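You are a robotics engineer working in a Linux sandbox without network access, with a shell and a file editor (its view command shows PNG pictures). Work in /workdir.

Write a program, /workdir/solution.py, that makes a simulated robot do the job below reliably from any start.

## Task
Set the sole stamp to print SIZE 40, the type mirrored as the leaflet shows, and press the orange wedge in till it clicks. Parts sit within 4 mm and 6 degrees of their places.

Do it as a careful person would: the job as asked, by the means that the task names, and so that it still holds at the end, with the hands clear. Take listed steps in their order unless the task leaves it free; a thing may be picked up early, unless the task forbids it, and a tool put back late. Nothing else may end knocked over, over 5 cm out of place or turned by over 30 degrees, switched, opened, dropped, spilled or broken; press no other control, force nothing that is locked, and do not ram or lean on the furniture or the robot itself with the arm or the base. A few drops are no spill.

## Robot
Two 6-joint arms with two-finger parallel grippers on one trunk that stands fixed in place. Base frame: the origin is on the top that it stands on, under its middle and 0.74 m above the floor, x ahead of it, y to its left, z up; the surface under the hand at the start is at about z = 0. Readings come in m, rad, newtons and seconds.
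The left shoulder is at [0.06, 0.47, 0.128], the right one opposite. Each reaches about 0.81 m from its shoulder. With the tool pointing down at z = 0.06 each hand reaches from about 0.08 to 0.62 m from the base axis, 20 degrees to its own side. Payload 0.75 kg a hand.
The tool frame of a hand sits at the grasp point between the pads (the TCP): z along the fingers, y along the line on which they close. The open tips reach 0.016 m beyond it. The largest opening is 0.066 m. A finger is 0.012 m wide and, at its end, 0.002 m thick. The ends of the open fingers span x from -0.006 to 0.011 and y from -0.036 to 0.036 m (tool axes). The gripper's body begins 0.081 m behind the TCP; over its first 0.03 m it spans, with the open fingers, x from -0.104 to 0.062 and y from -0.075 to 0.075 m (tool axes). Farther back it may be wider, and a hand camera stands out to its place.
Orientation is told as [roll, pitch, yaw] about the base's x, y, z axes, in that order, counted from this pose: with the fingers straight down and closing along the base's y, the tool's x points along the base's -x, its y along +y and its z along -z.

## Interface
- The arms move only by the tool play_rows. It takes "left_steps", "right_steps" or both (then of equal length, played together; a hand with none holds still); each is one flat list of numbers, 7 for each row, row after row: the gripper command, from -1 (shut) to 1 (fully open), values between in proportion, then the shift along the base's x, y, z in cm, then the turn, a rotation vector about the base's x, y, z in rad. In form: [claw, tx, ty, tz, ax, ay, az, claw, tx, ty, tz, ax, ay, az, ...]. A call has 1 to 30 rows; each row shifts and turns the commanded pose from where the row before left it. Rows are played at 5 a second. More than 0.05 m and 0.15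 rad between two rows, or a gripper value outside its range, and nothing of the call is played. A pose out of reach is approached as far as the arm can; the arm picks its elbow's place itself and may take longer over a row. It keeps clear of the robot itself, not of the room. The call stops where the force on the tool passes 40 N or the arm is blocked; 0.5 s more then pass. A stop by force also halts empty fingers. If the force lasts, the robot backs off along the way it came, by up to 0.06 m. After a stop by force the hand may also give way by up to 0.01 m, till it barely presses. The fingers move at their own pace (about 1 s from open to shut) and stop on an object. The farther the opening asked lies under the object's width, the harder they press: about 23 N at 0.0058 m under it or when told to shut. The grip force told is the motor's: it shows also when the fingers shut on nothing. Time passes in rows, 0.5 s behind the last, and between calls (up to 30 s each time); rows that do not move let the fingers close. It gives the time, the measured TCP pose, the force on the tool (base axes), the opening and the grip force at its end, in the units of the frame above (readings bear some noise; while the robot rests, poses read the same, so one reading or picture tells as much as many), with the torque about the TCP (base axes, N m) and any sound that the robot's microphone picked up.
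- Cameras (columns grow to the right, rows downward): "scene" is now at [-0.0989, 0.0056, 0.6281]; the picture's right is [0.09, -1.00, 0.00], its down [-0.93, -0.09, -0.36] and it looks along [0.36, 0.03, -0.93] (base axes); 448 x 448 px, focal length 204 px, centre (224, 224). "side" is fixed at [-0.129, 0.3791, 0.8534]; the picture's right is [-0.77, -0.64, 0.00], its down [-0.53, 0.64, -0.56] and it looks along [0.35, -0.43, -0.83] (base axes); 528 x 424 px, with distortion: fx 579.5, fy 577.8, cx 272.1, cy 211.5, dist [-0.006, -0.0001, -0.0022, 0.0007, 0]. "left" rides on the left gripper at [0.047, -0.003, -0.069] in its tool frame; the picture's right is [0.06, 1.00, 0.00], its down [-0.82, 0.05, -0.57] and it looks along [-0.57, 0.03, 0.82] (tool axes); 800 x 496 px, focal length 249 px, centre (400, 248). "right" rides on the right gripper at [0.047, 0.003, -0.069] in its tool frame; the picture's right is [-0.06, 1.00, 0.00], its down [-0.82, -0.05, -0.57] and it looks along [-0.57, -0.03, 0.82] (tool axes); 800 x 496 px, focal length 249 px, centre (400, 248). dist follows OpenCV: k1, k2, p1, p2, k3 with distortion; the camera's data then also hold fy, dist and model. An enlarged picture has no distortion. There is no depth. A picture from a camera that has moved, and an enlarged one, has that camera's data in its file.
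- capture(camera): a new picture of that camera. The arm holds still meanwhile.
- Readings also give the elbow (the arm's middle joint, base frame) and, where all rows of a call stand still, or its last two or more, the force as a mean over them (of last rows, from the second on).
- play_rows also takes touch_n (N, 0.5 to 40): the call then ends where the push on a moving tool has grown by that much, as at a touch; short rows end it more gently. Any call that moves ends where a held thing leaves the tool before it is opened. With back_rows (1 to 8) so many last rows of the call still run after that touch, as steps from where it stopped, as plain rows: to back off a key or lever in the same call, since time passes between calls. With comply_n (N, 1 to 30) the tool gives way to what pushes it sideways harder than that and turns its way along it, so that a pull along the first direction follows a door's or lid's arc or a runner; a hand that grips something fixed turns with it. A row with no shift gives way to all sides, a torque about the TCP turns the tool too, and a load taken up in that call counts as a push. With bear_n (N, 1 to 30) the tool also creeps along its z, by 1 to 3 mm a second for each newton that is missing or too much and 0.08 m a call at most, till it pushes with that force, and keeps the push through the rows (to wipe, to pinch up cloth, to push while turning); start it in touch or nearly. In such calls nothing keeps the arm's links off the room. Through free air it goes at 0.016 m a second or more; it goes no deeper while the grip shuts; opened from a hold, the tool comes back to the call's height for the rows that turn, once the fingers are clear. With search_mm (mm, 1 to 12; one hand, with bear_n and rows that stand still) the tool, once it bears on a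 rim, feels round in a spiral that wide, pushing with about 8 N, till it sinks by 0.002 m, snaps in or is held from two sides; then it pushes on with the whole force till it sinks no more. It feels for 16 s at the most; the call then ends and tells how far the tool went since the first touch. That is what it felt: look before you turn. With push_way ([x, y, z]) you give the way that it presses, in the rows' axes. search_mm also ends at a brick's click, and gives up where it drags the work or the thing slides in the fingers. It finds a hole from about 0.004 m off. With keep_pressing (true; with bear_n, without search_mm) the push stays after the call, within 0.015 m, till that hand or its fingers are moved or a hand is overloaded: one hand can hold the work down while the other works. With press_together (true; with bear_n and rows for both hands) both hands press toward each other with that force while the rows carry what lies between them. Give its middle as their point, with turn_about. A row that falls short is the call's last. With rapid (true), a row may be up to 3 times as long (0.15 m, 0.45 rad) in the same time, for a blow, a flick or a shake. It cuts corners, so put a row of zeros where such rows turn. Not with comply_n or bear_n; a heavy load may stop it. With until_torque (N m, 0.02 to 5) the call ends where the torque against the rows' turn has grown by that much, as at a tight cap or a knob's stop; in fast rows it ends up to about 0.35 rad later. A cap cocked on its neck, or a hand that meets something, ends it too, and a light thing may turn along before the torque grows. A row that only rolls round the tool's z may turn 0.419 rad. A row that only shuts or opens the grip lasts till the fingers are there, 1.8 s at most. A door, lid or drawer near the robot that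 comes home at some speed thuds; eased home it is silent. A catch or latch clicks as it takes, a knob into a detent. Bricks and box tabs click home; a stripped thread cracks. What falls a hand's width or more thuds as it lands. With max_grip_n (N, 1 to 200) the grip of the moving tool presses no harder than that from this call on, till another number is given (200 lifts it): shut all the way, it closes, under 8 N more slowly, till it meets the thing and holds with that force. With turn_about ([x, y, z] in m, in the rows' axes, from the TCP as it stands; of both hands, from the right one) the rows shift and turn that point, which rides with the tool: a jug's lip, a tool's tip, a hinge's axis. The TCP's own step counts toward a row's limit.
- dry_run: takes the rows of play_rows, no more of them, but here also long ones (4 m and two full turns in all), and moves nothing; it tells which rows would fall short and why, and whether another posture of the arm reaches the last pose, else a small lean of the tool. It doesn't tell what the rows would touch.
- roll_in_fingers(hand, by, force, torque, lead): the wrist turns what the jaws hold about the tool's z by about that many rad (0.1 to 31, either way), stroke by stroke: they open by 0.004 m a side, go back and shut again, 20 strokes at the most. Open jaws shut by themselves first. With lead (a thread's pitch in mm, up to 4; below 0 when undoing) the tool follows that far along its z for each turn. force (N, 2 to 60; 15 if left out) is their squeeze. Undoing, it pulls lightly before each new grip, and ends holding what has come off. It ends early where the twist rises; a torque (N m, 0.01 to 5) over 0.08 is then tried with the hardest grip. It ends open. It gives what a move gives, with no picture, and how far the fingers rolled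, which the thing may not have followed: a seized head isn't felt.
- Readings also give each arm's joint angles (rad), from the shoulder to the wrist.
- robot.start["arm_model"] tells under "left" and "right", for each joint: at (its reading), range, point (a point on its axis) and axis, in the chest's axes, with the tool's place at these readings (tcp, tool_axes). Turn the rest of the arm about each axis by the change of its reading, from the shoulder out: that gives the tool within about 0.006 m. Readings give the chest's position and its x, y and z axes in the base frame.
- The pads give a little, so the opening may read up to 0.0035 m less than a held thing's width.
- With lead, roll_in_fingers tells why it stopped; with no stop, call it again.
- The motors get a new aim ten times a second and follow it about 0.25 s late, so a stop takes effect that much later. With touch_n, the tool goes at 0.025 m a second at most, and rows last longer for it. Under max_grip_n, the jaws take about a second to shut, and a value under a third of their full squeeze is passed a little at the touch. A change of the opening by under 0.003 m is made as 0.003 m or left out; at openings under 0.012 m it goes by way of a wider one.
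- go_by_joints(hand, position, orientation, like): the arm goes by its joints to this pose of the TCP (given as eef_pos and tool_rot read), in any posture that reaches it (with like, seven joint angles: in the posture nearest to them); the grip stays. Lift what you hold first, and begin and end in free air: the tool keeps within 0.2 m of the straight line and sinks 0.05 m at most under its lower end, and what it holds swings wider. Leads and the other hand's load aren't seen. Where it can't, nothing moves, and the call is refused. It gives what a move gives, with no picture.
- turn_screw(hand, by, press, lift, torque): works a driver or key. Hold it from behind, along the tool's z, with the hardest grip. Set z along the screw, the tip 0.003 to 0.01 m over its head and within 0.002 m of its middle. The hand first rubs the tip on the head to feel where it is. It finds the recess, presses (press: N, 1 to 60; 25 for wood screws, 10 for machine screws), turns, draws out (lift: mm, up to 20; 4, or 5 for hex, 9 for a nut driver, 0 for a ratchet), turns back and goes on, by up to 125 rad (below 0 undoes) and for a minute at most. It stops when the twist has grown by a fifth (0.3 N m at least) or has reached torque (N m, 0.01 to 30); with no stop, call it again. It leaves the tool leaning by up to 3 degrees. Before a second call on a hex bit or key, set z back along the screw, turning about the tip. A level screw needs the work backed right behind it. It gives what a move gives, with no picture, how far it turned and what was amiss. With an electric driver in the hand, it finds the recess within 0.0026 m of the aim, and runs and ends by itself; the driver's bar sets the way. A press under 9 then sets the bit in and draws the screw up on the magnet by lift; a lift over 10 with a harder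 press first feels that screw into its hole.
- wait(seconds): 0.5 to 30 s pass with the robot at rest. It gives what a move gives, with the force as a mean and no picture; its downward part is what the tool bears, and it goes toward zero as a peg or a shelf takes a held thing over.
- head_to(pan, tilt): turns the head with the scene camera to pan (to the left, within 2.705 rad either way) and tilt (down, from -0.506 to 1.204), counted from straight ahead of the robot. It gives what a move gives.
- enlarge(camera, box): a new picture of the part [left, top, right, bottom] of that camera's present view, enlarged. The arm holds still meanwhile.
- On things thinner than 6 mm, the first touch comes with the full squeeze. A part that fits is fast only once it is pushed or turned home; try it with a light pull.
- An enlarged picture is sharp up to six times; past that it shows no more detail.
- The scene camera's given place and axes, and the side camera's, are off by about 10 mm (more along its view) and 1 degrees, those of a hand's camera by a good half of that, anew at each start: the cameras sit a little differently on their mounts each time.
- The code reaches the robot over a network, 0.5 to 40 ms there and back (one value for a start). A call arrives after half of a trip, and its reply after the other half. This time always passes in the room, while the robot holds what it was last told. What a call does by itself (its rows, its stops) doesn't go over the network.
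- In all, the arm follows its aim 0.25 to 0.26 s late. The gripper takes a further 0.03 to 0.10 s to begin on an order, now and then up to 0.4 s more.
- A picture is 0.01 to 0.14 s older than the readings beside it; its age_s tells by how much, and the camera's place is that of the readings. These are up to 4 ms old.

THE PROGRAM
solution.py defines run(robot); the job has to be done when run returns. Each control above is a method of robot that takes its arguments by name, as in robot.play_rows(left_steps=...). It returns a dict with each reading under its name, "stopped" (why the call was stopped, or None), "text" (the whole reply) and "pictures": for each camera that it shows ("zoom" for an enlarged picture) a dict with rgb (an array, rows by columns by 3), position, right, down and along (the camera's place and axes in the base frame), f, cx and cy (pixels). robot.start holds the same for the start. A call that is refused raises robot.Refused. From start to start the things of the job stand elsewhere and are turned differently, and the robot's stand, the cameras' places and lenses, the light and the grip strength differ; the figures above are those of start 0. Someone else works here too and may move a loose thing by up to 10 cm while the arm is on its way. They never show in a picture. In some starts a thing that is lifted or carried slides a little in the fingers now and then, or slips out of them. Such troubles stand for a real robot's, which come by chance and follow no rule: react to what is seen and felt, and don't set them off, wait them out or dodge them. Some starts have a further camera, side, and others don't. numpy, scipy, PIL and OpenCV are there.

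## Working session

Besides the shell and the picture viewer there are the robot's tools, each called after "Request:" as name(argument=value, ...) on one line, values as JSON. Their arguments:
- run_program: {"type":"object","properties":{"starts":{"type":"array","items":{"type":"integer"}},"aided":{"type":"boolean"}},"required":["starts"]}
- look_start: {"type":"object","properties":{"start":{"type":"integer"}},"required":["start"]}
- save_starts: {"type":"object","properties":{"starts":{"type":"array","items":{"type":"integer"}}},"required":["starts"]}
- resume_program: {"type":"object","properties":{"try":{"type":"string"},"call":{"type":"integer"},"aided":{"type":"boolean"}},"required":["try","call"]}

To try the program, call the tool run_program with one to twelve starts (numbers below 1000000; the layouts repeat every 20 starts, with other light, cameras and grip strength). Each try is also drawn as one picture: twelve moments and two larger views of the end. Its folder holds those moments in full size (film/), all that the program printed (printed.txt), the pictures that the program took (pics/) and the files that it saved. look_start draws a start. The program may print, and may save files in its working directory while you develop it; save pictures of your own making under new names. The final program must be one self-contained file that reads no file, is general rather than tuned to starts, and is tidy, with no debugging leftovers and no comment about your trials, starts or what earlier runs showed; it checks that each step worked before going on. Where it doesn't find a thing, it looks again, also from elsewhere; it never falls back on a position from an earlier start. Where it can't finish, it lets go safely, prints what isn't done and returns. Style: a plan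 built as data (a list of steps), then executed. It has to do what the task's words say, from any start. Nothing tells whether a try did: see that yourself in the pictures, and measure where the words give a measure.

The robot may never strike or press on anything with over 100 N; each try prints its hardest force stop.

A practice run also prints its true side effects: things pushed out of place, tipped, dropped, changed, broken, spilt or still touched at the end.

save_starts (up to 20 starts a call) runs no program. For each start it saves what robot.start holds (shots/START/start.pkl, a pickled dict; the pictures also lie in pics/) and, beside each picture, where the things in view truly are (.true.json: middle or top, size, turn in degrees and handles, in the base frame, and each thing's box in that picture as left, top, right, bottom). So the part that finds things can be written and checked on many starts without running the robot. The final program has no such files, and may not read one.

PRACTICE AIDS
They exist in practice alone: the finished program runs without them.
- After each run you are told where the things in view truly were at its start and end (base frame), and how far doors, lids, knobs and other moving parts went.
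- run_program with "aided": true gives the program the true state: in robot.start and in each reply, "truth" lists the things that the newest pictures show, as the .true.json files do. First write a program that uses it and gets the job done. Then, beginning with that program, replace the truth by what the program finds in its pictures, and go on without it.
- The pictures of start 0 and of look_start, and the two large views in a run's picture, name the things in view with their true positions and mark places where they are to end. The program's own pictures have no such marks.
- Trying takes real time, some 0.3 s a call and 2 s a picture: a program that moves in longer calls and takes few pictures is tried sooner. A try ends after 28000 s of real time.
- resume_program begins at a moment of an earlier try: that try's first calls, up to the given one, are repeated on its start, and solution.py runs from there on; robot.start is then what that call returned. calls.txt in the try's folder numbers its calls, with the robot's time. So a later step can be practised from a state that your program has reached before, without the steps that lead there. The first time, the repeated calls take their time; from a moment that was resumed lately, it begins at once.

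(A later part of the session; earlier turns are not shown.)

```bash
cd /workdir && cat src/d_arm.py
```

```text
# ---------------------------------------------------------------- the arms

class Trouble(Exception):
    """Something did not go as expected; the step that meets it looks again and tries anew."""


def turn(axis, a):
    """A rotation about the y (1) or z (2) axis."""
    c, s = np.cos(a), np.sin(a)
    return np.array([[c, 0, s], [0, 1, 0], [-s, 0, c]] if axis == 1 else [[c, -s, 0], [s, c, 0], [0, 0, 1]])


FINGERS_DOWN = np.diag([-1.0, 1.0, -1.0])


class Linkage:
    """The geometry of one arm, with the errors of its joint readings and of its camera's mount.

    The joints are: base, shoulder, elbow, forearm roll, wrist pitch, tool roll.
    """

    UPPER_ARM, FOREARM, HAND = np.array([0.05955, 0, 0.3]), 0.3, 0.1997
    LOW = np.array([-2.9, -1.7, 0.55, -2.2, 0.25, -3.0])
    HIGH = np.array([2.9, 1.17, 2.9, 2.2, 2.14, 3.0])
    ERROR_SPREAD = np.r_[0.012, 0.012, 0.012, 0.04, 0.04, 0.04, 0.012, 0.012, [0.006] * 3, [0.012] * 3]

    def __init__(self, shoulder):
        self.shoulder = shoulder
        self.errors = np.zeros(len(self.ERROR_SPREAD))
        self.nominal_mount = np.eye(4)

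    def frames(self, q):
        """The poses of the forearm, from the elbow on, and of the tool."""
        upper = turn(2, q[0]) @ turn(1, q[1])
        fore = upper @ turn(1, q[2])
        hand = fore @ turn(2, q[3]) @ turn(1, q[4]) @ turn(2, q[5])
        elbow = self.shoulder + upper @ self.UPPER_ARM
        return pose(fore, elbow), pose(hand, elbow + fore[:, 2] * self.FOREARM + hand[:, 2] * self.HAND)

    def nominal_joints(self, T):
        wrist = T[:3, 3] - T[:3, 2] * self.HAND - self.shoulder
        length, crank = norm(self.UPPER_ARM), np.arctan2(self.UPPER_ARM[0], self.UPPER_ARM[2])
        cosine = (wrist @ wrist - length ** 2 - self.FOREARM ** 2) / (2 * length * self.FOREARM)
        bend = np.arccos(np.clip(cosine, -1, 1))
        base = np.arctan2(wrist[1], wrist[0])
        lift = (np.arctan2(np.hypot(*wrist[:2]), wrist[2]) - crank
                - np.arctan2(self.FOREARM * np.sin(bend), length + self.FOREARM * np.cos(bend)))
        M = (turn(2, base) @ turn(1, lift + bend + crank)).T @ T[:3, :3]
        return np.array([base, lift, bend + crank, np.arctan2(M[1, 2], M[0, 2]),
                         np.arccos(np.clip(M[2, 2], -1, 1)), np.arctan2(M[2, 1], -M[2, 0])])

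    def levers(self, q):
        """How far out the weight hangs from the shoulder and from the elbow."""
        fore = self.FOREARM * np.sin(q[1] + q[2])
        return np.array([1.23 * (turn(1, q[1]) @ self.UPPER_ARM)[0] + fore, fore])

    def misreading(self, q, errors):
        return errors[:6] + np.r_[0, errors[6:8] * self.levers(q), 0, 0, 0]

    def tool(self, q, errors=None):
        """Where the tool truly is when the joints read q."""
        return self.frames(q + self.misreading(q, self.errors if errors is None else errors))[1]

    def camera(self, q, errors):
        return self.tool(q, errors) @ nudged(self.nominal_mount, errors[8:])

    def joints(self, T, spare=0.0):
        """The readings at which the tool truly is at T, or None if that is not within reach."""
        q = self.nominal_joints(T)
        q = q - self.misreading(q, self.errors)
        return q if np.all(q > self.LOW + spare) and np.all(q < self.HIGH - spare) else None

    def line(self, start, goal, step):
        """The joint readings, row by row, of a straight move of the tool, or None if that is out of reach."""
        path = [self.joints(T, -0.04) for T in steps_between(start, goal, step, 0.06)]
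        return None if any(q is None for q in path) else path

    def swing(self, start, goal):
        """The joint readings, row by row, of an eased move straight through joint space."""
        for count in itertools.count(int(np.abs(goal - start).max() / 0.11) + 2):
            ease = np.linspace(0, 1, count + 1)
            ease -= 0.1 * np.sin(2 * np.pi * ease)
            path = [start + (goal - start) * share for share in ease]
            if all(close_to(a, b, 0.03, 0.11) for a, b in itertools.pairwise(map(self.tool, path))):
                return path[1:]


def finger_solids(T, gap):
    return [(solid, shifted(T, T[:3, 1] * side * gap / 2)) for side in FINGERS for solid in FINGERS[side]]


class Arm(Linkage):
    """Moves one arm, leading each joint's aim by its sag and its friction, and takes its pictures."""

    WIDEST = 66 * MM
    SLACK = np.array([4.7, 11.0, 8.0, 1.5, 3.0, 6.5]) * 1e-3
    STILL = np.array([0.8, 1.2, 1.2, 2.5, 2.5, 3.0]) * 1e-3
    SCATTER = np.array([1.2, 2.5, 3.0, 2.0, 5.0, 2.0]) * 1e-3
    STIFFNESS = np.array([50, 230, 200, 12, 37, 12])

    def __init__(self, robot, side):
        start = robot.start
        super().__init__(np.array(start["chest position"]) + start["arm_model"][side]["point"][1])
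        self.robot, self.side = robot, side
        self.home = pose(FINGERS_DOWN, self.shoulder * (1, 0.9, 0) + (0.16, 0, 0.28))
        self.read(start)
        self.lens = start["pictures"][side]
        self.nominal_mount = inv(self.frames(self.q)[1]) @ camera_pose(self.lens)
        self.opening, self.held_width, self.clicks, self.caution = self.WIDEST, None, 0, 0.0
        self.aim, self.aim_known = self.frames(self.q - self.sag(self.q))[1], True
        self.lag = np.column_stack([np.zeros(6), self.SLACK])
        self.lag_variance = np.array([np.diag([0.01, 0.3 * slack]) ** 2 for slack in self.SLACK])

    def read(self, reply):
        R = Rotation.from_euler("xyz", reply[self.side + "_tool_rot"]).as_matrix() @ FINGERS_DOWN
        self.q = self.nominal_joints(pose(R, reply[self.side + "_eef_pos"]))
        self.gap, self.force = reply[self.side + "_finger_gap"], reply[self.side + "_ft_force"]
        self.reply = reply

    @property
    def T(self):
        return self.tool(self.q)

    def sag(self, q):
        return np.r_[0, (0.043, 0.022) * self.levers(q), 0, 0, 0]

    def play(self, aims):
        """Command these tool poses, one to a row."""
        aims = [T for ends in itertools.pairwise([self.aim, *aims]) for T in steps_between(*ends, 0.048, 0.145)]
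        for first in range(0, len(aims), 30):
            rows, batch = [], aims[first:first + 30]
            for before, after in itertools.pairwise([self.aim, *batch]):
                step = difference(after, before)
                rows += [2 * self.opening / self.WIDEST - 1, *(100 * step[:3]), *step[3:]]
            self.read(self.robot.play_rows(**{self.side + "_steps": [float(v) for v in rows]}))
            self.aim = batch[-1]
            self.clicks += bool(re.search("heard:.*(snap|click)", self.reply["text"]))
            if self.reply["stopped"]:
                self.aim, self.aim_known = self.frames(self.q)[1], False
                raise Trouble(f"the {self.side} arm stopped: {self.reply['stopped']}")
            if self.held_width and not -4.5 * MM < self.gap - self.held_width < 2 * MM:
                raise Trouble(f"the {self.side} fingers do not hold their load as they should")
            if f"{self.side} hand out of reach" in self.reply["text"]:
                self.caution = min(self.caution + 4 * MM, 10 * MM)
                raise Trouble(f"the {self.side} arm fell short of its aim")

    def push(self, force):
        """Press the fingertips down so much harder; each joint gets its share, so that they do not swerve."""
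        tips = [apply(self.tool(self.q + 1e-4 * change), FINGERTIP)[2] for change in np.eye(6)]
        lead = force * (apply(self.T, FINGERTIP)[2] - tips) / 1e-4 / self.STIFFNESS
        aim = self.nominal_joints(self.aim)
        self.play([self.frames(aim + share * lead)[1] for share in (0.35, 0.7, 1, 1, 1)])

    def back_off(self, height):
        """Draw the fingertips up to a height; this shows the commanded pose again after a stop."""
        start = self.q
        height = max(height, apply(self.T, FINGERTIP)[2] + 15 * MM)
        for _ in range(3):
            rise = height - apply(self.T, FINGERTIP)[2]
            if rise > 3 * MM:
                self.play([shifted(self.aim, step * Z) for step in np.arange(8 * MM, rise + 20 * MM, 8 * MM)])
        sense = np.sign(self.q - start) * (np.abs(self.q - start) > 2 * self.STILL)
        self.aim = self.frames(self.q - self.sag(self.q) + self.lag[:, 0] + self.lag[:, 1] * sense)[1]
        self.aim_known = True
        self.lag_variance[:, 0, 0] += 0.005 ** 2

    def follow(self, path, free=True):
        """Go through these joint readings; in free air, learn from the end how the joints lag."""
        start, reached, sense, aims = self.q, self.q, np.zeros(6), []
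        for q in path:
            moves = np.abs(q - reached) > np.where(sense * (q - reached) > 0, 0, self.STILL)
            sense = np.where(moves, np.sign(q - reached), sense)
            reached = np.where(moves, q, reached)
            aims.append(reached - self.sag(q) + self.lag[:, 0] + self.lag[:, 1] * sense)
        self.play([self.frames(aim)[1] for aim in aims])
        if free:
            self.learn(aims[-1] + self.sag(self.q) - self.q, sense, self.q - start)

    def learn(self, lags, sense, moved):
        """A Kalman step for each joint: it lags by a bias plus its slack in the way that it went."""
        self.lag_variance[:, 0, 0] += (0.012 * min(norm(moved), 1)) ** 2 + 0.0005 ** 2
        for j, (lag, P) in enumerate(zip(self.lag, self.lag_variance)):
            H = np.array([1, sense[j]])
            surprise = np.clip(lags[j] - H @ lag, -0.025, 0.025)
            if sense[j] and (moved[j] * sense[j] > 2 * self.STILL[j] or surprise * sense[j] > 0):
                gain = P @ H / (H @ P @ H + self.SCATTER[j] ** 2)
                lag += gain * surprise
                P -= np.outer(gain, H @ P)
        self.lag[:, 1] = np.clip(self.lag[:, 1], 0.3 * self.SLACK, 2.2 * self.SLACK)

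    def glide(self, goal, step=6 * MM, free=True):
        """Move the tool along a straight line."""
        path = self.line(self.T, goal, step)
        if path is None:
            raise Trouble(f"the {self.side} arm cannot reach along its way")
        self.follow(path + path[-1:], free)

    def settle(self, goal, sideways=1 * MM, upward=1.5 * MM, tries=3):
        """Glide to a pose, and again while the tool is farther from it than this."""
        for _ in range(tries):
            miss = self.miss(goal)
            if norm(miss[:2]) < sideways and abs(miss[2]) < upward and norm(miss[3:]) < 1.5 * DEG:
                break
            self.glide(goal)

    def miss(self, goal):
        return difference(self.T @ pose(p=FINGERTIP), goal @ pose(p=FINGERTIP))

    def open_to(self, opening, held_width=None):
        """Move the fingers; with held_width, every move from here on checks that they hold something so wide."""
        self.opening, self.held_width = min(opening, self.WIDEST), held_width
        self.play([self.aim] * 2)

    def look(self, point, zoom):
        """A picture of the hand's camera, enlarged round a point, with the fingers as its covers."""
        covers = [(solid, T, 0.7 * MM) for solid, T in finger_solids(self.T, self.gap)]
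        return enlarged(self.robot, self.side, self.lens, self.camera(self.q, self.errors), point, zoom, covers)


class Head:
    """The scene camera, turned to the work, with the errors of its given pose."""

    ERROR_SPREAD = np.r_[[0.012] * 3, [1 * DEG] * 3]
    q = None

    def __init__(self, robot, pan, tilt):
        self.robot = robot
        robot.head_to(pan=pan, tilt=tilt)
        self.lens = robot.capture(camera="scene")["pictures"]["scene"]
        self.errors = np.zeros(6)

    def camera(self, q, errors):
        return nudged(camera_pose(self.lens), errors)

    def look(self, point, half_angle):
        zoom = np.clip(np.shape(self.lens["rgb"])[0] / (2 * half_angle * self.lens["f"]), 1, 6)
        return enlarged(self.robot, "scene", self.lens, self.camera(None, self.errors), point, zoom)
```

```bash
cd /workdir && cat src/g_world.py src/h_planner.py
```

```text
# ---------------------------------------------------------------- what is where

@dataclass(eq=False)
class Thing:
    model: object
    T: np.ndarray

    def move_to(self, T):
        self.T = T


def on_table(model, T):
    return level_pose(*T[:2, 3], model.height, heading(T))


def place_of(name):
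    """Where the middle of a part belongs along the slot when the row is tight."""
    before = sum(PARTS[other].size[0] for other in ROW[:ROW.index(name)])
    return before + PARTS[name].size[0] / 2 - HOLDER.slot[0]


class Piece(Thing):
    """A loose block with all the readings that it may have; model and T are those of the likeliest."""

    def __init__(self, readings):
        super().__init__(readings[0].part, readings[0].T)
        self.readings, self.looks = readings, 0

    def move_to(self, T):
        motion = T @ inv(self.T)
        for reading in self.readings:
            reading.T = motion @ reading.T
        self.T = T

    def score(self, part):
        return max((reading.score for reading in self.readings if reading.part is part), default=-1.0)

    def lead(self):
        """By how much its name beats any other."""
        return self.score(self.model) - max(self.score(part) for part in PARTS.values() if part is not self.model)

    def take_name(self, part):
        best = max((reading for reading in self.readings if reading.part is part), key=lambda reading: reading.score)
        self.model, self.T = part, best.T

    def take_readings(self, readings):
        """Take new readings, marking down those that the earlier ones spoke against; a tie changes nothing."""
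        best = max(old.score for old in self.readings)
        for new in readings:
            earlier = [old.score for old in self.readings if old.part is new.part and alike(new.part, old.T, new.T)]
            new.score += 0.6 * max(max(earlier, default=0) - best, -0.3)
            new.score += 0.04 * (new.part is self.model and alike(new.part, self.T, new.T))
        self.readings = readings
        self.take_name(max(readings, key=lambda reading: reading.score).part)


class World:
    CLEAR_LEAD = 0.15
    UNCALIBRATED = 30 * MM

    def __init__(self):
        self.holder = self.leaflet = None
        self.boards, self.pieces = [], []
        self.doubt = self.UNCALIBRATED

    def floor(self, points):
        """The heights of the table, the boards or the holder under these points."""
        heights = np.zeros(len(points))
        for thing in (self.holder, *self.boards):
            local = apply(inv(thing.T), points)[:, :2]
            for solid in thing.model.solids:
                over = np.all((local > solid.low[:2]) & (local < solid.high[:2]), axis=1)
                heights = np.maximum(heights, over * (thing.model.height + solid.high[2]))
        return heights

    def at_rest(self, part, T, eye):
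        """A fitted pose made to agree with gravity, as far as a view from eye leaves its tilt and depth open."""
        T = steadied(T)
        rise = (self.holder.T[2, 3] - HOLDER.height) * Z * (self.floor(T[None, :3, 3])[0] > BOARD.height)
        resting = shifted(come_to_rest(part, shifted(T, -rise), eye - rise, self.floor), rise)
        return resting if norm(resting[:3, 3] - T[:3, 3]) < 0.04 * norm(T[:3, 3] - eye) else T

    def possible(self, readings, eye, piece=None):
        """The readings brought to rest, without those that reach well into another piece."""
        others = Obstacles([Placed(TABLE, pose(p=-Z))] + [Placed(other.model, other.T, -3 * MM)
                                                          for other in self.pieces if other is not piece])
        readings = [replace(reading, T=self.at_rest(reading.part, reading.T, eye)) for reading in readings]
        return [reading for reading in readings if others.clearance([Placed(reading.part, reading.T)]) > 0]

    def obstacles(self, without=None):
        return Obstacles([Placed(TABLE, np.eye(4))]
                         + [Placed(solid, self.leaflet.T, 12 * MM + self.doubt) for solid in LEAFLET.solids]
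                         + [Placed(solid, thing.T) for thing in (self.holder, *self.boards, *self.pieces)
                            if thing is not without for solid in thing.model.solids])

    def covers(self, thing):
        """The bodies near a thing that may hide parts of it."""
        near = [(piece.model, piece.T, 0.3 * MM) for piece in self.pieces
                if piece is not thing and norm(piece.T[:3, 3] - thing.T[:3, 3]) < 0.13]
        if isinstance(thing.model, Part):
            near += [(solid, other.T, -0.8 * MM) for other in (self.holder, *self.boards)
                     if norm(other.T[:3, 3] - thing.T[:3, 3]) < 0.16 for solid in other.model.solids]
        return near

    def at_holder(self, piece):
        return self.floor(piece.T[None, :3, 3])[0] > BOARD.height

    def in_holder(self, piece):
        return inv(self.holder.T) @ piece.T

    def in_slot(self):
        return [piece for piece in self.pieces if lowest(piece.model, self.in_holder(piece)) < -3 * MM
                and np.all(np.abs(self.in_holder(piece)[:2, 3]) < HOLDER.slot[:2])]

    def seated(self, piece):
        """Whether a piece stands on the slot's floor, the right way round and near its place in the row."""
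        if piece is None or piece.model.name not in ROW:
            return False
        relative, part = self.in_holder(piece), piece.model
        x, y, z = relative[:3, 3] - (place_of(part.name), 0, part.size[2] / 2 - HOLDER.slot[2])
        return (alike(part, relative, np.eye(4), 6 * DEG) and -3.5 * MM < x < 7 * MM and abs(y) < 3 * MM
                and -4.5 * MM < z < (9 * MM if part.name == "wedge" else 3.5 * MM))

    def astray(self, piece):
        return self.at_holder(piece) and not self.seated(piece)

    def move_holder(self, T):
        """The holder takes along what stands in its slot."""
        riders = [(piece, self.in_holder(piece)) for piece in self.in_slot()]
        self.holder.T = T
        for piece, relative in riders:
            piece.move_to(self.holder.T @ relative)

    def name_pieces(self):
        """Share out the names so that no two pieces bear the same; one good reading outweighs two poor ones."""
        parts = list(PARTS.values())
        scores = np.array([[piece.score(part) for part in parts] for piece in self.pieces]).reshape(-1, len(parts))
        for row, column in zip(*linear_sum_assignment(np.exp(5 * scores), maximize=True)):
            if scores[row, column] > -1:
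                self.pieces[row].take_name(parts[column])

    def piece(self, name):
        named = [piece for piece in self.pieces if piece.model.name == name]
        return max(named, key=lambda piece: piece.score(piece.model), default=None)

    def sure_of(self, piece):
        """Whether no reading comes near that would have the piece handled otherwise."""
        taken = [other.model for other in self.pieces if other is not piece and other.lead() > self.CLEAR_LEAD]
        spins = [np.eye(4)] if upward(piece.T)[2] else [np.eye(4), pose(rot(Z * np.pi))]
        rivals = [reading.score for reading in piece.readings
                  if reading.part not in taken + [piece.model] or reading.part is piece.model
                  and not any(alike(piece.model, piece.T @ spin, reading.T) for spin in spins)]
        return piece.score(piece.model) - max([0.3, *rivals]) > self.CLEAR_LEAD


# ---------------------------------------------------------------- calibration

@dataclass
class Sighting:
    """A fit of a landmark, or of the fingers if thing is None, made with the camera assumed to be there."""

    viewer: object
    q: np.ndarray
    thing: Thing
    camera: np.ndarray
    T: np.ndarray
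    weights: np.ndarray


class Calibration:
    """Finds the errors of the arms and the cameras, and the landmarks' places, that suit all sightings."""

    def __init__(self):
        self.sightings = []

    def add(self, viewer, thing, shot, fit):
        sway = np.vstack([np.cross(np.eye(3), fit.T[:3, 3] - shot.eye).T, np.eye(3)])
        wobble = 0.004 if thing is not None and viewer.q is not None else 0.0005
        floor = np.diag(np.r_[[0.4 * MM] * 3, 0.008, 0.008, 0.002] if thing else [0.15 * MM] * 3 + [0.002] * 3) ** 2
        weights = np.linalg.inv(np.linalg.cholesky(fit.covariance + wobble ** 2 * sway @ sway.T + floor))
        self.sightings.append(Sighting(viewer, viewer.q, thing, shot.camera, fit.T, weights))

    def solve(self):
        """Update all errors and places; gives each sighting's misfit, in units of its own spread."""
        viewers = list(dict.fromkeys(seen.viewer for seen in self.sightings))
        things = list(dict.fromkeys(seen.thing for seen in self.sightings if seen.thing))
        blocks = [viewer.errors for viewer in viewers] + [(*thing.T[:2, 3], heading(thing.T)) for thing in things]
        cuts = np.cumsum([len(values) for values in blocks])[:-1]

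        def unpack(x):
            values = np.split(x, cuts)
            places = [level_pose(*place[:2], thing.model.height, place[2])
                      for thing, place in zip(things, values[len(viewers):])]
            return dict(zip(viewers, values)), dict(zip(things, places))

        def misfits(x):
            errors, places = unpack(x)
            rows = []
            for seen in self.sightings:
                own = errors[seen.viewer]
                T = places[seen.thing] if seen.thing else seen.viewer.tool(seen.q, own)
                rows.append(seen.weights @ difference(seen.camera @ inv(seen.viewer.camera(seen.q, own)) @ T, seen.T))
            return np.concatenate(rows + [errors[viewer] / viewer.ERROR_SPREAD for viewer in viewers])

        solution = least_squares(misfits, np.concatenate(blocks), method="lm", ftol=1e-3)
        errors, places = unpack(solution.x)
        for viewer in viewers:
            viewer.errors = errors[viewer]
        for thing in things:
            thing.T = places[thing]
        return np.linalg.norm(solution.fun[:6 * len(self.sightings)].reshape(-1, 6), axis=1)

    def drop_outliers(self):
        while (misfits := self.solve()).max() > 4.5:
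            if self.sightings.pop(misfits.argmax()).thing is None:
                raise Trouble("the views of the landmarks and of the fingers disagree")


# ---------------------------------------------------------------- planning grips and ways

CRUISE = 62 * MM
LEAST_ROOM, GOOD_ROOM, WAY_ROOM = 1.5 * MM, 5 * MM, 8 * MM
ENTRY_GAP, SEAT_LIFT, PAD_GIVE, PRESS_GAP = 4 * MM, 1.5 * MM, 1.5 * MM, 14 * MM


@dataclass
class Grip:
    """A way to hold a part. Its cost counts against the room that it leaves, in the same unit."""

    arm: Arm
    hold: np.ndarray
    width: float
    opening: float
    cost: float
    new_up: np.ndarray
    target: np.ndarray = None
    into_slot: bool = False


def raised(T, load=None, height=CRUISE):
    """A tool pose lifted till the fingertips and their load are at least this high."""
    low = apply(T, FINGERTIP)[2] if load is None else lowest(load[0], T @ inv(load[1]))
    return shifted(T, Z * max(height - low, 0))


def hand_bodies(arm, q, gap, lift=0.0):
    fore, T = arm.frames(q + arm.misreading(q, arm.errors))
    swept = [(solid, F, 0.0) for solid, F in finger_solids(T, gap)] + [(solid, T, 5 * MM) for solid in HAND_BODY]
    return [Placed(FOREARM, fore, 5 * MM)] + [
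        Placed(solid, F, margin, shifted(F, lift * Z) if lift else None) for solid, F, margin in swept]


def keeps_off_body(arm, q, lift=0.0):
    """Whether the robot allows this posture; it keeps the hand, taken as wide open, away from its own body."""
    tool = arm.tool(q)[:2, 3]
    if min(norm(tool), norm(tool - arm.shoulder[:2])) > 0.3:
        return True
    return ROBOT.clearance(hand_bodies(arm, q - arm.misreading(q, arm.errors), arm.WIDEST, lift)) > arm.caution


def room(arm, obstacles, T, gaps, load=None, spare=0.05):
    """The room that a hand has at T and on its way up from there; below zero if it cannot be there."""
    above = raised(T, load)
    q = arm.joints(T, spare)
    if q is None or arm.joints(above, spare / 2) is None:
        return -1.0
    least, lift = GOOD_ROOM, above[2, 3] - T[2, 3]
    for gap in gaps:
        least = obstacles.clearance(hand_bodies(arm, q, gap, lift), least)
    return least if least < -5 * MM or keeps_off_body(arm, q, lift) else -1.0


class NoWay(Trouble):
    pass


def route(arm, obstacles, goal, load=None):
    """Joint readings that lead up from where the arm is, over everything, and down to the goal.

    Where the arm stands too near something to have such a way, one that draws away from it will do.
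    """
    def clearance(q, too_little):
        carried = [Placed(load[0], arm.tool(q) @ inv(load[1]))] if load else []
        return obstacles.clearance(hand_bodies(arm, q, arm.gap) + carried, WAY_ROOM, too_little)

    def clear(q):
        needed = min(at_start + 0.05 * norm(q - start), WAY_ROOM)
        return (min(norm(q - start), norm(q - end)) < 0.05
                or clearance(q, needed) >= needed and keeps_off_body(arm, q))

    home, heights = arm.joints(arm.home), CRUISE + np.array([0, 0.015, 0.04, 0.08, 0.14])
    for cramped, detour, height in itertools.product((False, True), range(4), heights):
        top = raised(goal, load, height)
        up, down = arm.line(arm.T, raised(arm.T, load, height), 12 * MM), arm.line(top, goal, 12 * MM)
        if up is None and cramped and height == CRUISE:
            up = [arm.q]
        if up is None or down is None or arm.joints(top, -0.04) is None:
            continue
        start, end = up[-1], arm.joints(top, -0.04)
        at_start = clearance(start, -1.0) - 3 * MM if cramped else WAY_ROOM
        vias = ([], [np.r_[start[:3], end[3:]]], [np.r_[end[:3], start[3:]]],
                [np.r_[home[:5], start[5]], np.r_[home[:5], end[5]]])[detour]
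        over = [q for a, b in itertools.pairwise([start, *vias, end]) for q in arm.swing(a, b)]
        if all(map(clear, over)):
            return up + over + down
    raise NoWay(f"no free way for the {arm.side} arm")


def hold_at(up, closing, pitch, tip):
    """The tool's pose in a part's frame, its fingertips at tip and pitched about the closing line."""
    R = rot(closing * pitch) @ np.column_stack([np.cross(up, closing), closing, -up])
    return pose(R, tip - R @ FINGERTIP)


def quarters_to_stand(up):
    return int(round(1 - up[2]))


def free_span(world, piece):
    """The stretch of the slot that is left for a piece behind those that come before it."""
    earlier = ROW[:ROW.index(piece.model.name)]
    low, high = -HOLDER.slot[0], HOLDER.slot[0]
    for other in world.in_slot():
        along = apply(world.in_holder(other), other.model.corners)[:, 0]
        if other.model.name in earlier:
            low = max(low, along.mean() + other.model.size[0] / 2)
        elif other is not piece:
            high = min(high, along.min())
    return low, high


class Planner:
    """Finds the next grip for one piece: straight into the slot, or first to a better place or side."""

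    def __init__(self, world, arms, piece, failed=()):
        self.world, self.arms, self.piece, self.part = world, arms, piece, piece.model
        self.failed = failed
        self.obstacles = world.obstacles(without=piece)
        self.seats = list(self.slot_grips())

    def next_grip(self):
        for least, moves in itertools.product((LEAST_ROOM, -1.2 * MM), range(1, 5)):
            grip = self.first_of(moves, self.piece.T, least)
            if grip:
                return grip
        raise Trouble(f"no way to grip the {self.part.name}")

    def first_of(self, moves, T, least):
        """The first of so many grips that bring the part from T into the slot."""
        up = upward(T)
        if moves == 1:
            return self.best(self.seats, T, least) if up[2] > 0 else None
        groups = [[grip for grip in group if quarters_to_stand(grip.new_up) <= moves - 2]
                  for group in self.moving_grips(up)]
        grips = sorted(filter(None, (self.best(group, T, least) for group in groups)), key=lambda grip: grip.cost)
        tries = itertools.islice(self.set_downs(grips, T, moves == 2), 150 if moves == 2 else 8)
        return next((grip for grip in tries if self.first_of(moves - 1, grip.target, 0.6 * GOOD_ROOM)), None)

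    def best(self, grips, T, least):
        """The grip that suits a part at T best; a lack of room, and like grips that failed, add to its cost."""
        chosen = None
        for grip in sorted(grips, key=lambda grip: grip.cost):
            if chosen and grip.cost >= chosen.cost:
                break
            tool = T @ grip.hold
            free = room(grip.arm, self.obstacles, tool, (grip.opening, grip.width), (self.part, grip.hold))
            free -= 3 * MM * sum(close_to(tool, other, 8 * MM, 14 * DEG) for other in self.failed)
            if free >= least and (chosen is None or grip.cost + GOOD_ROOM - free < chosen.cost):
                chosen = replace(grip, cost=grip.cost + GOOD_ROOM - free)
        return chosen

    def with_openings(self, arm, hold, cost, new_up):
        width = abs(hold[:3, 1]) @ self.part.size
        return [Grip(arm, hold, width, width + 2 * beside, cost + extra, new_up)
                for beside, extra in ((7 * MM, 0), (4 * MM, 1.5 * MM))]

    def slot_grips(self):
        """All grips by which the upright part can be lowered into the slot and slid against its neighbour."""
        size = self.part.size
        low, high = free_span(self.world, self.piece)
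        depth = min(size[2] - HOLDER.slot[2] - 3 * MM, 10 * MM)
        for arm, spin, sign, pitch in itertools.product(
                self.arms, (0, np.pi)[:1 + self.part.two_way], (1, -1), np.array([0, 10, -10, 20, -20, 30, -30])):
            seat = self.world.holder.T @ level_pose(low + size[0] / 2, 0, size[2] / 2 - HOLDER.slot[2], spin)
            entry = shifted(seat, self.world.holder.T[:3, 0] * np.clip(high - low - size[0], 0, ENTRY_GAP))
            for aside in np.arange(0, size[0] / 2 - 0.4 * MM, 1 * MM):
                hold = hold_at(Z, sign * Y, pitch * DEG, np.array([aside * np.cos(spin), 0, size[2] / 2 - depth]))
                if room(arm, self.obstacles, shifted(seat, SEAT_LIFT * Z) @ hold, [size[1] - 2 * PAD_GIVE]) < 1 * MM:
                    continue
                if room(arm, self.obstacles, entry @ hold, [size[1] + 8 * MM], (self.part, hold)) > 0:
                    cost = abs(pitch) / 10 * MM + 0.2 * aside + strain(arm, entry @ hold)
                    yield from (replace(grip, target=seat, into_slot=True)
                                for grip in self.with_openings(arm, hold, cost, Z))
                break

    def moving_grips(self, up):
        """Groups of like grips that carry the part as it lies or give it a quarter turn toward standing."""
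        high = abs(up) @ self.part.size
        sides = [sign * axis for axis in np.eye(3) if not axis @ up for sign in (1, -1)]
        for arm, closing in itertools.product(self.arms, sides):
            ahead = np.cross(up, closing)
            long = abs(ahead) @ self.part.size
            middle = self.part.taper / 2 * Z * (1 - abs(up))
            for pitch in (0, 15, -15, 30, -30, 38, 44, -46, -52):
                new_up = up if abs(pitch) <= 30 else -np.sign(pitch) * ahead
                if new_up is up:
                    depth = min(10 * MM, high - 4.5 * MM)
                    tips = [(depth, 0, 0), (max(depth - 4 * MM, 4 * MM), 0, 2 * MM),
                            (depth, long / 2 - 5 * MM, 1 * MM), (depth, 5 * MM - long / 2, 1 * MM)]
                elif quarters_to_stand(new_up) < quarters_to_stand(up):
                    depth, out = min(high / 2, high - 7 * MM), (new_up @ ahead) * max(long / 2 - 8 * MM, 0)
                    tips = [(depth, 0, 0), (depth, out, 0.5 * MM), (max(depth - 3 * MM, 3 * MM), out, 1.5 * MM)]
                else:
                    continue
                awkward = abs(pitch) / 15 * MM if new_up is up else (pitch != 38) * 0.7 * MM
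                awkward += 2 * MM * abs(closing[2])
                group = []
                for depth, aside, cost in tips:
                    tip = up * (high / 2 - depth) + (ahead * aside if aside else middle * abs(ahead))
                    group += self.with_openings(arm, hold_at(up, closing, pitch * DEG, tip), cost + awkward, new_up)
                yield group

    def blind_grip(self, outline):
        """A grip from above, just over the holder's rim or down in its slot, on whatever has this outline."""
        T, holder, grips = self.piece.T, self.world.holder.T, []
        for arm, yaw, pitch, aside, height in itertools.product(
                self.arms, np.arange(0, 360, 15), (0, 15, -15, 30, -30), (0, 4 * MM, -4 * MM), (-9 * MM, 3 * MM)):
            closing = rot(Z * yaw * DEG) @ level_pose(0, 0, 0, heading(holder))[:3, 1]
            across = (outline - T[:3, 3]) @ closing
            tip = (np.r_[T[:2, 3], holder[2, 3] + height] + closing * (across.min() + across.max()) / 2
                   + aside * np.cross(Z, closing))
            hold, width = inv(T) @ hold_at(Z, closing, pitch * DEG, tip), np.ptp(across)
            cost = 0.3 * width + 0.15 * height + 0.3 * abs(aside) + abs(pitch) / 15 * MM
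            grips.append(Grip(arm, hold, 0.7 * width, width + 8 * MM, cost, Z))
        grip = self.best(grips, T, -1.2 * MM)
        grip = grip and next(self.set_downs([grip], T, False), None)
        if not grip:
            raise Trouble("no way to grip what lies on the holder")
        return grip

    def spots(self, T):
        """Level places with free space round them; first those near T and the slot, and away from the robot."""
        places = np.mgrid[0.08:0.5:0.012, -0.42:0.42:0.012, 0:1].reshape(3, -1).T
        places[:, 2] = self.world.floor(places)
        fine = places[:, 2] <= BOARD.height
        for way in (rot(Z * a) @ X for a in np.arange(0, 360, 30) * DEG):
            fine &= self.world.floor(places + 0.024 * way) == places[:, 2]
            fine &= self.world.floor(places + 0.04 * way) <= BOARD.height
        for other in self.world.pieces:
            fine &= (np.linalg.norm(places[:, :2] - other.T[:2, 3], axis=1) > 0.05) | (other is self.piece)
        places = places[fine]

        def distances(point):
            return np.linalg.norm(places[:, :2] - point[:2], axis=1)

        costs = distances(T[:3, 3]) + 0.5 * distances(self.world.holder.T[:3, 3])
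        for point, radius in [(np.zeros(3), 0.17)] + [(arm.shoulder, 0.25) for arm in self.arms]:
            costs += 2 * np.maximum(radius - distances(point), 0)
        kept = []
        for place in places[np.argsort(costs)]:
            if all(norm(place - other) > 0.03 for other in kept):
                kept.append(place)
                yield place

    def set_downs(self, grips, T, last):
        """The grips, each with a pose on a free spot to which it can bring the part."""
        inserters = {grip.arm for grip in self.seats} if last else self.arms
        for place in self.spots(T) if grips else ():
            if not any(norm(place[:2] - arm.shoulder[:2]) < 0.63 for arm in inserters):
                continue
            for yaw in np.array([0, 30, -30, 60, -60, 90, -90, 120, -120, 150, -150, 180]) * DEG:
                for grip in grips:
                    R = rot(Z * yaw) @ turn_onto(T[:3, :3] @ grip.new_up, Z) @ T[:3, :3]
                    target = pose(R, place + Z * (abs(grip.new_up) @ self.part.size) / 2)
                    if self.can_set_down(grip, target):
                        yield replace(grip, target=target)
                        break

    def can_set_down(self, grip, target):
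        free = room(grip.arm, self.obstacles, target @ grip.hold, [grip.opening], (self.part, grip.hold), 0.12)
        tip_height = lowest(FINGERS[1][0], target @ grip.hold) - lowest(self.part, target)
        return free >= min(0.8 * GOOD_ROOM, tip_height - 0.1 * MM) > 0 and (
            self.obstacles.clearance([Placed(self.part, shifted(target, 5 * MM * Z))]) > 4 * MM)


def strain(arm, T):
    """A cost for postures near full stretch, in which the arm places its tool less well."""
    return max(0.9 - arm.nominal_joints(T)[2], 0) * 3 * MM


def pressing_holds(world, arms, piece):
    """The arms and tool poses, in a piece's frame and the best first, with which to push on its top."""
    obstacles = world.obstacles(without=piece)
    for pitch in np.array([0, 8, -8, 15, -15, 30, -30]) * DEG:
        holds = [(arm, hold_at(Z, closing, pitch, piece.model.high * Z)) for arm in arms for closing in (Y, -Y)]
        holds = [(arm, hold) for arm, hold in holds if room(arm, obstacles, piece.T @ hold, [PRESS_GAP]) > 3 * MM]
        if holds:
            return sorted(holds, key=lambda item: norm(item[0].joints(piece.T @ item[1]) - item[0].q))
    raise Trouble(f"no hand can press on the {piece.model.name}")


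def viewpoint(arm, obstacles, point, bearing, elevation, distance):
    """The tool pose from which the hand's camera sees a point from that side, if the arm can go there."""
    for pitch, lower in np.array([(0, 0), (-20, 12), (15, 0)]) * DEG:
        eye = point + distance * rot(Z * bearing) @ turn(1, lower - elevation) @ X
        R = rot(Z * (bearing + np.pi)) @ FINGERS_DOWN @ turn(1, pitch)
        T = raised(pose(R, eye - R @ arm.nominal_mount[:3, 3]))
        if room(arm, obstacles, T, [arm.WIDEST], spare=0.12) >= GOOD_ROOM:
            return T
    return None
```

```bash
cd /workdir && cat src/i_looking.py
```

```text
# ---------------------------------------------------------------- looking

WORK_MIDDLE = np.array([0.36, 0, 0])
WIDE_VIEW, NEAR_VIEW = 0.62, 0.21
HEAD_TURNS = ((0.0, 1.0), (0.15, 1.12), (-0.15, 0.9))
FINGER_VIEW_GAP = 43 * MM


class Observer:
    """Keeps the picture of the world up to date, moving the arms to look where that is needed."""

    def __init__(self, robot):
        self.robot = robot
        self.arms = [Arm(robot, side) for side in ("left", "right")]
        self.world = World()
        self.head = None
        self.calibrations = 0

    @staticmethod
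    def parked(arm):
        return close_to(arm.T, arm.home, 0.04, 0.15)

    def park(self, arm):
        if not self.parked(arm):
            home = arm.swing(arm.q, arm.joints(arm.home))
            arm.follow(route(arm, self.world.obstacles(), arm.home) if self.world.holder else home)

    def clear_hands(self):
        for arm in self.arms:
            self.park(arm)

    def travel(self, arm, goal, piece=None, hold=None):
        for other in self.arms:
            if other is not arm:
                self.park(other)
        arm.follow(route(arm, self.world.obstacles(without=piece), goal, piece and (piece.model, hold)))

    def overview(self):
        """Find the leaflet in a wide shot; gives the shot and the fits of the holder and the boards in it."""
        shot = self.head.look(WORK_MIDDLE, WIDE_VIEW)
        leaflet, masks = find_leaflet(shot), hues(shot)
        if leaflet.support > 0.55:
            self.world.leaflet = Thing(LEAFLET, on_table(LEAFLET, leaflet.T))
        elif not self.world.leaflet:
            raise Trouble("the leaflet is not in view")
        beside = ~shot.silhouette(LEAFLET.solids, self.world.leaflet.T)
        holders = find_slabs(shot, HOLDER, (masks["grey"] | masks["brass"]) & beside, (0.17, 0.07))
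        return shot, holders[:1], find_slabs(shot, BOARD, masks["brown"] & beside, (0.18, 0.17))

    def calibrate(self):
        """Look at the fingers, the holder and the boards from several sides to learn the robot's errors."""
        world, calibration = self.world, Calibration()
        world.doubt = World.UNCALIBRATED
        self.clear_hands()
        for arm in self.arms:
            arm.errors = np.zeros_like(arm.errors)
        self.head = Head(self.robot, *HEAD_TURNS[self.calibrations % len(HEAD_TURNS)])
        self.calibrations += 1
        shot, holders, boards = self.overview()
        if not holders:
            raise Trouble("the holder is not in view")
        world.holder, world.boards = Thing(HOLDER, holders[0].T), [Thing(BOARD, fit.T) for fit in boards]
        for thing, fit in zip((world.holder, *world.boards), holders + boards):
            calibration.add(self.head, thing, shot, fit)
        calibration.solve()
        for arm in self.arms:
            self.sight_fingers(arm, calibration)
            views = self.views_round(arm, world.holder, 3)
            for board in sorted(world.boards, key=lambda board: norm(board.T[:3, 3] - arm.shoulder))[:1]:
                views = self.views_round(arm, board, 2 if len(views) == 3 else 3)[::-1] + views
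            for thing, T in views:
                self.sight_landmark(arm, thing, T, calibration)
            calibration.drop_outliers()
            if sum(seen.viewer is arm for seen in calibration.sightings) < 4:
                raise Trouble(f"the {arm.side} camera has too few views of the landmarks that agree")
        world.doubt = 0.0

    def calibrated(self):
        return not self.world.doubt

    def sight_fingers(self, arm, calibration):
        """Find an arm's fingers in its camera's picture, over other ground if the first will not do."""
        arm.open_to(FINGER_VIEW_GAP)
        for spin, least in ((0, 0.82), (0.6, 0.78), (-0.6, 0.7)):
            if spin:
                arm.glide(nudged(arm.home, np.r_[0.04, 0, 0, spin * Z]))
            shot = arm.look(apply(arm.T, 6 * MM * Z), 3.0)
            shot.covers = []
            for farther in (0, 14, -14, 26, -24):
                start = shifted(arm.T, farther * MM * shot.camera[:3, 2])
                fit = locate(shot, Fingers(arm.gap), start, stiffness(0.012, 1.5 * DEG), 0.02, 0, 0.08, keep=5)
                if fit.support > least:
                    arm.opening = arm.WIDEST
                    calibration.add(arm, None, shot, fit)
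                    calibration.solve()
                    return
        raise Trouble(f"the {arm.side} fingers were not made out")

    def views_round(self, arm, thing, count):
        """Up to so many tool poses, far apart in their roll, from which to look at a landmark."""
        obstacles = self.world.obstacles()
        for elevation in (68 * DEG, 52 * DEG):
            views = [viewpoint(arm, obstacles, thing.T[:3, 3], bearing, elevation, 0.24)
                     for bearing in np.arange(0, 360, 20) * DEG]
            views = [T for T in views if T is not None and abs(arm.joints(T)[5]) < 2.3]
            if len(views) >= count:
                break
        views.sort(key=lambda T: arm.joints(T)[5])
        picks = np.linspace(0, len(views) - 1, min(count, len(views))).round().astype(int)
        return [(thing, views[k]) for k in picks]

    def sight_landmark(self, arm, thing, T, calibration):
        self.travel(arm, T)
        shot = arm.look(thing.T[:3, 3], 1.7)
        fit = locate(shot, thing.model, thing.T, stiffness(0.03, 4 * DEG), 0.04, 6 * DEG, 0.08, keep=4)
        if fit.support > 0.55 and fit.seen > 0.5:
            calibration.add(arm, thing, shot, fit)
            calibration.solve()

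    def survey(self):
        """Bring the landmarks up to date, forget the pieces that have gone and read the new ones."""
        world = self.world
        self.clear_hands()
        shot, holders, boards = self.overview()
        kept = refine(shot, HOLDER, world.holder.T, LEVEL_PRIOR, (5, 4, 3, 2, 2), world.covers(world.holder))
        holder = max([kept, *holders], key=lambda fit: fit.support + 0.1 * (fit is kept))
        if holder.support > 0.5 and not close_to(on_table(HOLDER, holder.T), world.holder.T, 5 * MM, 2 * DEG):
            world.move_holder(on_table(HOLDER, holder.T))
        for board in world.boards:
            for fit in sorted(boards, key=lambda fit: norm(fit.T[:2, 3] - board.T[:2, 3]))[:1]:
                if 4 * MM < norm(fit.T[:2, 3] - board.T[:2, 3]) < 0.15:
                    board.T = on_table(BOARD, fit.T)
        masks = piece_masks(shot, WORK_MIDDLE)
        world.pieces = [piece for piece in world.pieces if world.seated(piece) or seems_there(shot, masks, piece)]
        points = np.array([point for _, _, point in self.blobs(shot, 0)]).reshape(-1, 3)
        while len(points):
            first = points[np.argmin(points[:, 1])]
            near = np.abs(points - first - (0, 0.09, 0))[:, 1] < 0.1
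            near &= points[:, 0] < points[near, 0].min() + 0.22
            self.scan(self.head.look((points[near].min(axis=0) + points[near].max(axis=0)) / 2, NEAR_VIEW))
            points = points[~near]

    def blobs(self, shot, border):
        """The kind, votes and place of each blob that no known thing accounts for, as the reading goes on."""
        world = self.world
        middle = shot.on_level(shot.size / 2, 0)
        masks = piece_masks(shot, middle)
        masks["brass"] &= ~shot.silhouette([HOLDER.strip], world.holder.T, 2 * MM)
        masks["grey"] = specks(masks["grey"] & ~shot.silhouette(HOLDER.solids, world.holder.T, 3 * MM),
                               (45 * MM * shot.scale_at(middle)) ** 2)
        screens = [(solid, world.leaflet.T, 0.01) for solid in LEAFLET.solids]
        for kind, mask in masks.items():
            passed = np.zeros(mask.shape, np.uint8)
            while kind == "brass" or not world.piece(KINDS[kind][0].name):
                known = np.zeros_like(mask)
                for piece in world.pieces:
                    known |= shot.silhouette([piece.model], piece.T, 2 * MM)
                point = thickest(shot, mask & ~known & (passed == 0))
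                if point is None:
                    break
                pixel, scale = shot.project(point), shot.scale_at(point)
                cv2.circle(passed, [int(v) for v in pixel], int(11 * MM * scale) + 1, 1, -1)
                if (-0.1 < point[0] < 0.6 and abs(point[1]) < 0.58 and shot.inside(pixel, border * scale)
                        and shot.shows(point[None], screens)[0]):
                    yield kind, np.where(known, 0, 2 * mask - 1).astype(np.float32), point

    def scan(self, shot):
        """Add the pieces that a shot shows and that are not known yet."""
        for kind, votes, point in self.blobs(shot, 18 * MM):
            others = self.world.covers(Thing(KINDS[kind][0], pose(p=point)))
            readings = self.world.possible(read_blob(shot, kind, votes, point, self.world.floor, others), shot.eye)
            if readings and readings[0].score > (0.6 if kind == "grey" else 0.35):
                self.world.pieces.append(Piece(readings))
        self.world.name_pieces()

    def search(self, name):
        """Look over the table, with the head's camera and then with the hands', till a part shows up."""
        self.survey()
        for piece in sorted(self.world.pieces, key=lambda piece: piece.score(piece.model))[:2]:
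            if not self.world.piece(name) and piece.score(piece.model) < 0.7:
                self.inspect(piece)
        places = [np.array([x, y, 0]) for y in (0.1, -0.1, 0.3, -0.3, 0.5, -0.5) for x in (0.36, 0.14)]
        for place in places:
            if not self.world.piece(name):
                self.scan(self.head.look(place, NEAR_VIEW))
        for place, bearings in itertools.product(places, ((0, 60, -60, 120), (180, -120, 90, -90))):
            view = None if self.world.piece(name) else self.find_view(place, np.array(bearings) * DEG, 65 * DEG, 0.25)
            if view:
                self.travel(*view)
                self.scan(view[0].look(place, 1.5))
        if not self.world.piece(name):
            raise Trouble(f"the {name} is nowhere to be seen")

    def find_view(self, point, bearings, elevation, distance):
        """An arm and a tool pose from which its camera sees a point from the first bearing that can be had."""
        obstacles = self.world.obstacles()
        nearest_first = sorted(self.arms, key=lambda arm: norm(arm.shoulder - point))
        for bearing, arm in itertools.product(bearings, nearest_first):
            T = viewpoint(arm, obstacles, point, bearing, elevation, distance)
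            if T is not None:
                return arm, T
        return None

    def look_at_holder(self, point, elevation, distance, zoom):
        """A shot from over a point on the holder, to which the holder is then refitted."""
        bearings = heading(self.world.holder.T) + np.array([90, -90, 65, -65, 115, -115, 0, 180]) * DEG
        view = self.find_view(point, bearings, elevation, distance)
        if not view:
            raise Trouble("no hand can look over the holder")
        view[0].opening = Arm.WIDEST
        self.travel(*view)
        shot = view[0].look(point, zoom)
        self.refit_holder(shot)
        return shot

    def fallen(self, point):
        """The outline of what lies on the holder besides the known pieces, as seen from straight over a point.

        The grey spacer shows there only by being less blue than the holder.
        """
        world, shot = self.world, self.look_at_holder(point, 88 * DEG, 0.15, 1.6)
        scale, free = shot.scale_at(point), np.ones(shot.size[::-1], bool)
        for solid, T, _ in shot.covers + [(piece.model, piece.T, 0) for piece in world.pieces]:
            free &= ~shot.silhouette([solid], T, 1 * MM)
        top, near = (free & shot.silhouette([HOLDER.plain_top], world.holder.T, grow) for grow in (0, 20 * MM))
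        masks = piece_masks(shot, point)
        blue = cv2.GaussianBlur(shot.log[..., 2] - shot.log[..., 0], (0, 0), 0.7 * MM * scale)
        grey = top & (blue < np.median(blue[top]) - 0.05) & (world.piece("spacer") is None)
        for mask in (near & (masks["brass"] | masks["orange"]), grey):
            blobs = morph(mask, cv2.MORPH_OPEN, 7 * MM * scale).astype(np.uint8)
            contours = cv2.findContours(blobs, cv2.RETR_EXTERNAL, cv2.CHAIN_APPROX_NONE)[0]
            if contours:
                return shot.on_level(max(contours, key=cv2.contourArea)[:, 0], world.holder.T[2, 3] + 8 * MM)
        return None

    def inspect(self, piece):
        """Take a close look at a doubtful piece; a type that lies is looked in the face."""
        lying = not upward(piece.T)[2]
        face = np.arctan2(piece.T[1, 2], piece.T[0, 2]) if lying else heading(piece.T)
        bearings = face + (np.array([0, 25, -25, 50, -50, 180, 140, -140, 90, -90]) + 20 * piece.looks) * DEG
        piece.looks += 1
        elevation, distance = (48 * DEG, 0.17) if lying and len(piece.model.strokes) else (62 * DEG, 0.15)
        view = self.find_view(piece.T[:3, 3], bearings, elevation, distance)
        if view:
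            view[0].opening = Arm.WIDEST
            self.travel(*view)
            self.examine(view[0], piece)

    def refit_holder(self, shot):
        """Take the holder's pose as this shot has it, so that what the hand does next agrees with the shot.

        A shift counts against a fit, since a view along the slot may show neither end.
        """
        T, others = self.world.holder.T, self.world.covers(self.world.holder)
        prior = stiffness((0.01, 0.01, 3 * MM), (0.5 * DEG, 0.5 * DEG, 3 * DEG))
        step = 2.5 * MM * shot.scale_at(T[:3, 3])
        fits = [refine(shot, HOLDER, T, prior, (step, step, 0.6 * step, 3, 2), others)]
        fits += [locate(shot, HOLDER, T, prior, radius, 0, 0, others) for radius in (3 * MM, 12 * MM)]
        fit = max(fits, key=lambda fit: fit.support - 0.02 * norm(fit.T[:3, 3] - T[:3, 3]) / MM)
        if fit.support < 0.5:
            raise Trouble("the holder is not where it was")
        self.world.move_holder(fit.T)

    def examine(self, arm, piece):
        """Read a piece, and refit its neighbours, from where the hand is."""
        world = self.world
        shot = arm.look(piece.T[:3, 3], 1.8 if world.at_holder(piece) else 2.5)
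        if world.at_holder(piece):
            self.refit_holder(shot)
        if not world.seated(piece) or self.belies(shot, piece):
            self.reread(shot, piece)
        for other in world.pieces:
            if other is not piece and norm(other.T[:3, 3] - piece.T[:3, 3]) < 0.06:
                self.belies(shot, other)
        self.scan(shot)

    def belies(self, shot, piece):
        """Refit a piece close to where it is thought to be; tells whether the shot speaks against that."""
        part, others = piece.model, self.world.covers(piece)
        outline = Outline(shot, part, piece.T, others)
        if len(outline.points) < 0.3 * outline.expected:
            return False
        step = 2.5 * MM * shot.scale_at(piece.T[:3, 3])
        fit = refine(shot, part, piece.T, rest_prior(), (step, step, 0.6 * step, 3, 2), others)
        best = polished(shot, judged(shot, part, fit, others), others, piece.T)
        if best.score < (0.55 if kind_of(part) == "grey" else 0.38):
            return True
        for reading in self.world.possible([best], shot.eye, piece):
            piece.move_to(reading.T)
        return False

    def reread(self, shot, piece):
        """Read a piece anew near where it is thought to be; if it is not there, forget it."""
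        world, kind = self.world, kind_of(piece.model)
        others, prior = world.covers(piece), rest_prior(12 * DEG if lean(piece.T) > 5 * DEG else 1.5 * DEG)
        radius = 5 * MM if world.at_holder(piece) else 12 * MM
        fit = locate(shot, piece.model, piece.T, prior, radius, 8 * DEG, 0, others)
        readings = read_box(shot, kind, piece.model.size, fit.T, prior, others) if fit.support > 0.3 else []
        if not readings or readings[0].score < 0.5:
            votes = 2 * piece_masks(shot, piece.T[:3, 3])[kind].astype(np.float32) - 1
            for solid, T, _ in others:
                votes[shot.silhouette([solid], T) & isinstance(solid, Part)] = 0
            readings += read_blob(shot, kind, votes, piece.T[:3, 3], world.floor, others)
        readings = world.possible(readings, shot.eye, piece)
        if max((reading.score for reading in readings), default=0) < 0.3:
            world.pieces.remove(piece)
            raise Trouble(f"the {piece.model.name} is not where it was")
        piece.take_readings(readings)

    @staticmethod
    def refit_load(shot, tool, part, hold):
        """The hold as a shot shows it; a part often slides between the pads, but seldom swivels."""
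        def prior(swivel):
            spread = stiffness((4 * MM, 0.6 * MM, 3 * MM), (1 * DEG, swivel, 1 * DEG))
            return spread @ np.kron(np.eye(2), tool[:3, :3].T)

        def best_of(fits):
            return max((judged(shot, part, fit) for fit in fits), key=lambda reading: reading.score)

        held, pivot, firm, loose = tool @ inv(hold), tool @ pose(p=FINGERTIP), prior(2 * DEG), prior(8 * DEG)
        best = best_of([refine(shot, part, held, firm), locate(shot, part, held, firm, 6 * MM, 0, 0)])
        if best.score < 0.5:
            starts = [pivot @ pose(turn(1, swivel * DEG)) @ inv(pivot) @ held
                      for swivel in (0, 15, -15, 30, -30, 50, -50)]
            swivelled = best_of(locate(shot, part, start, loose, 6 * MM, 0, 0) for start in starts)
            best = swivelled if swivelled.score > best.score + 0.33 else best
        if best.score < 0.25:
            raise Trouble(f"the {part.name} was not made out between the fingers")
        return inv(best.T) @ tool
```

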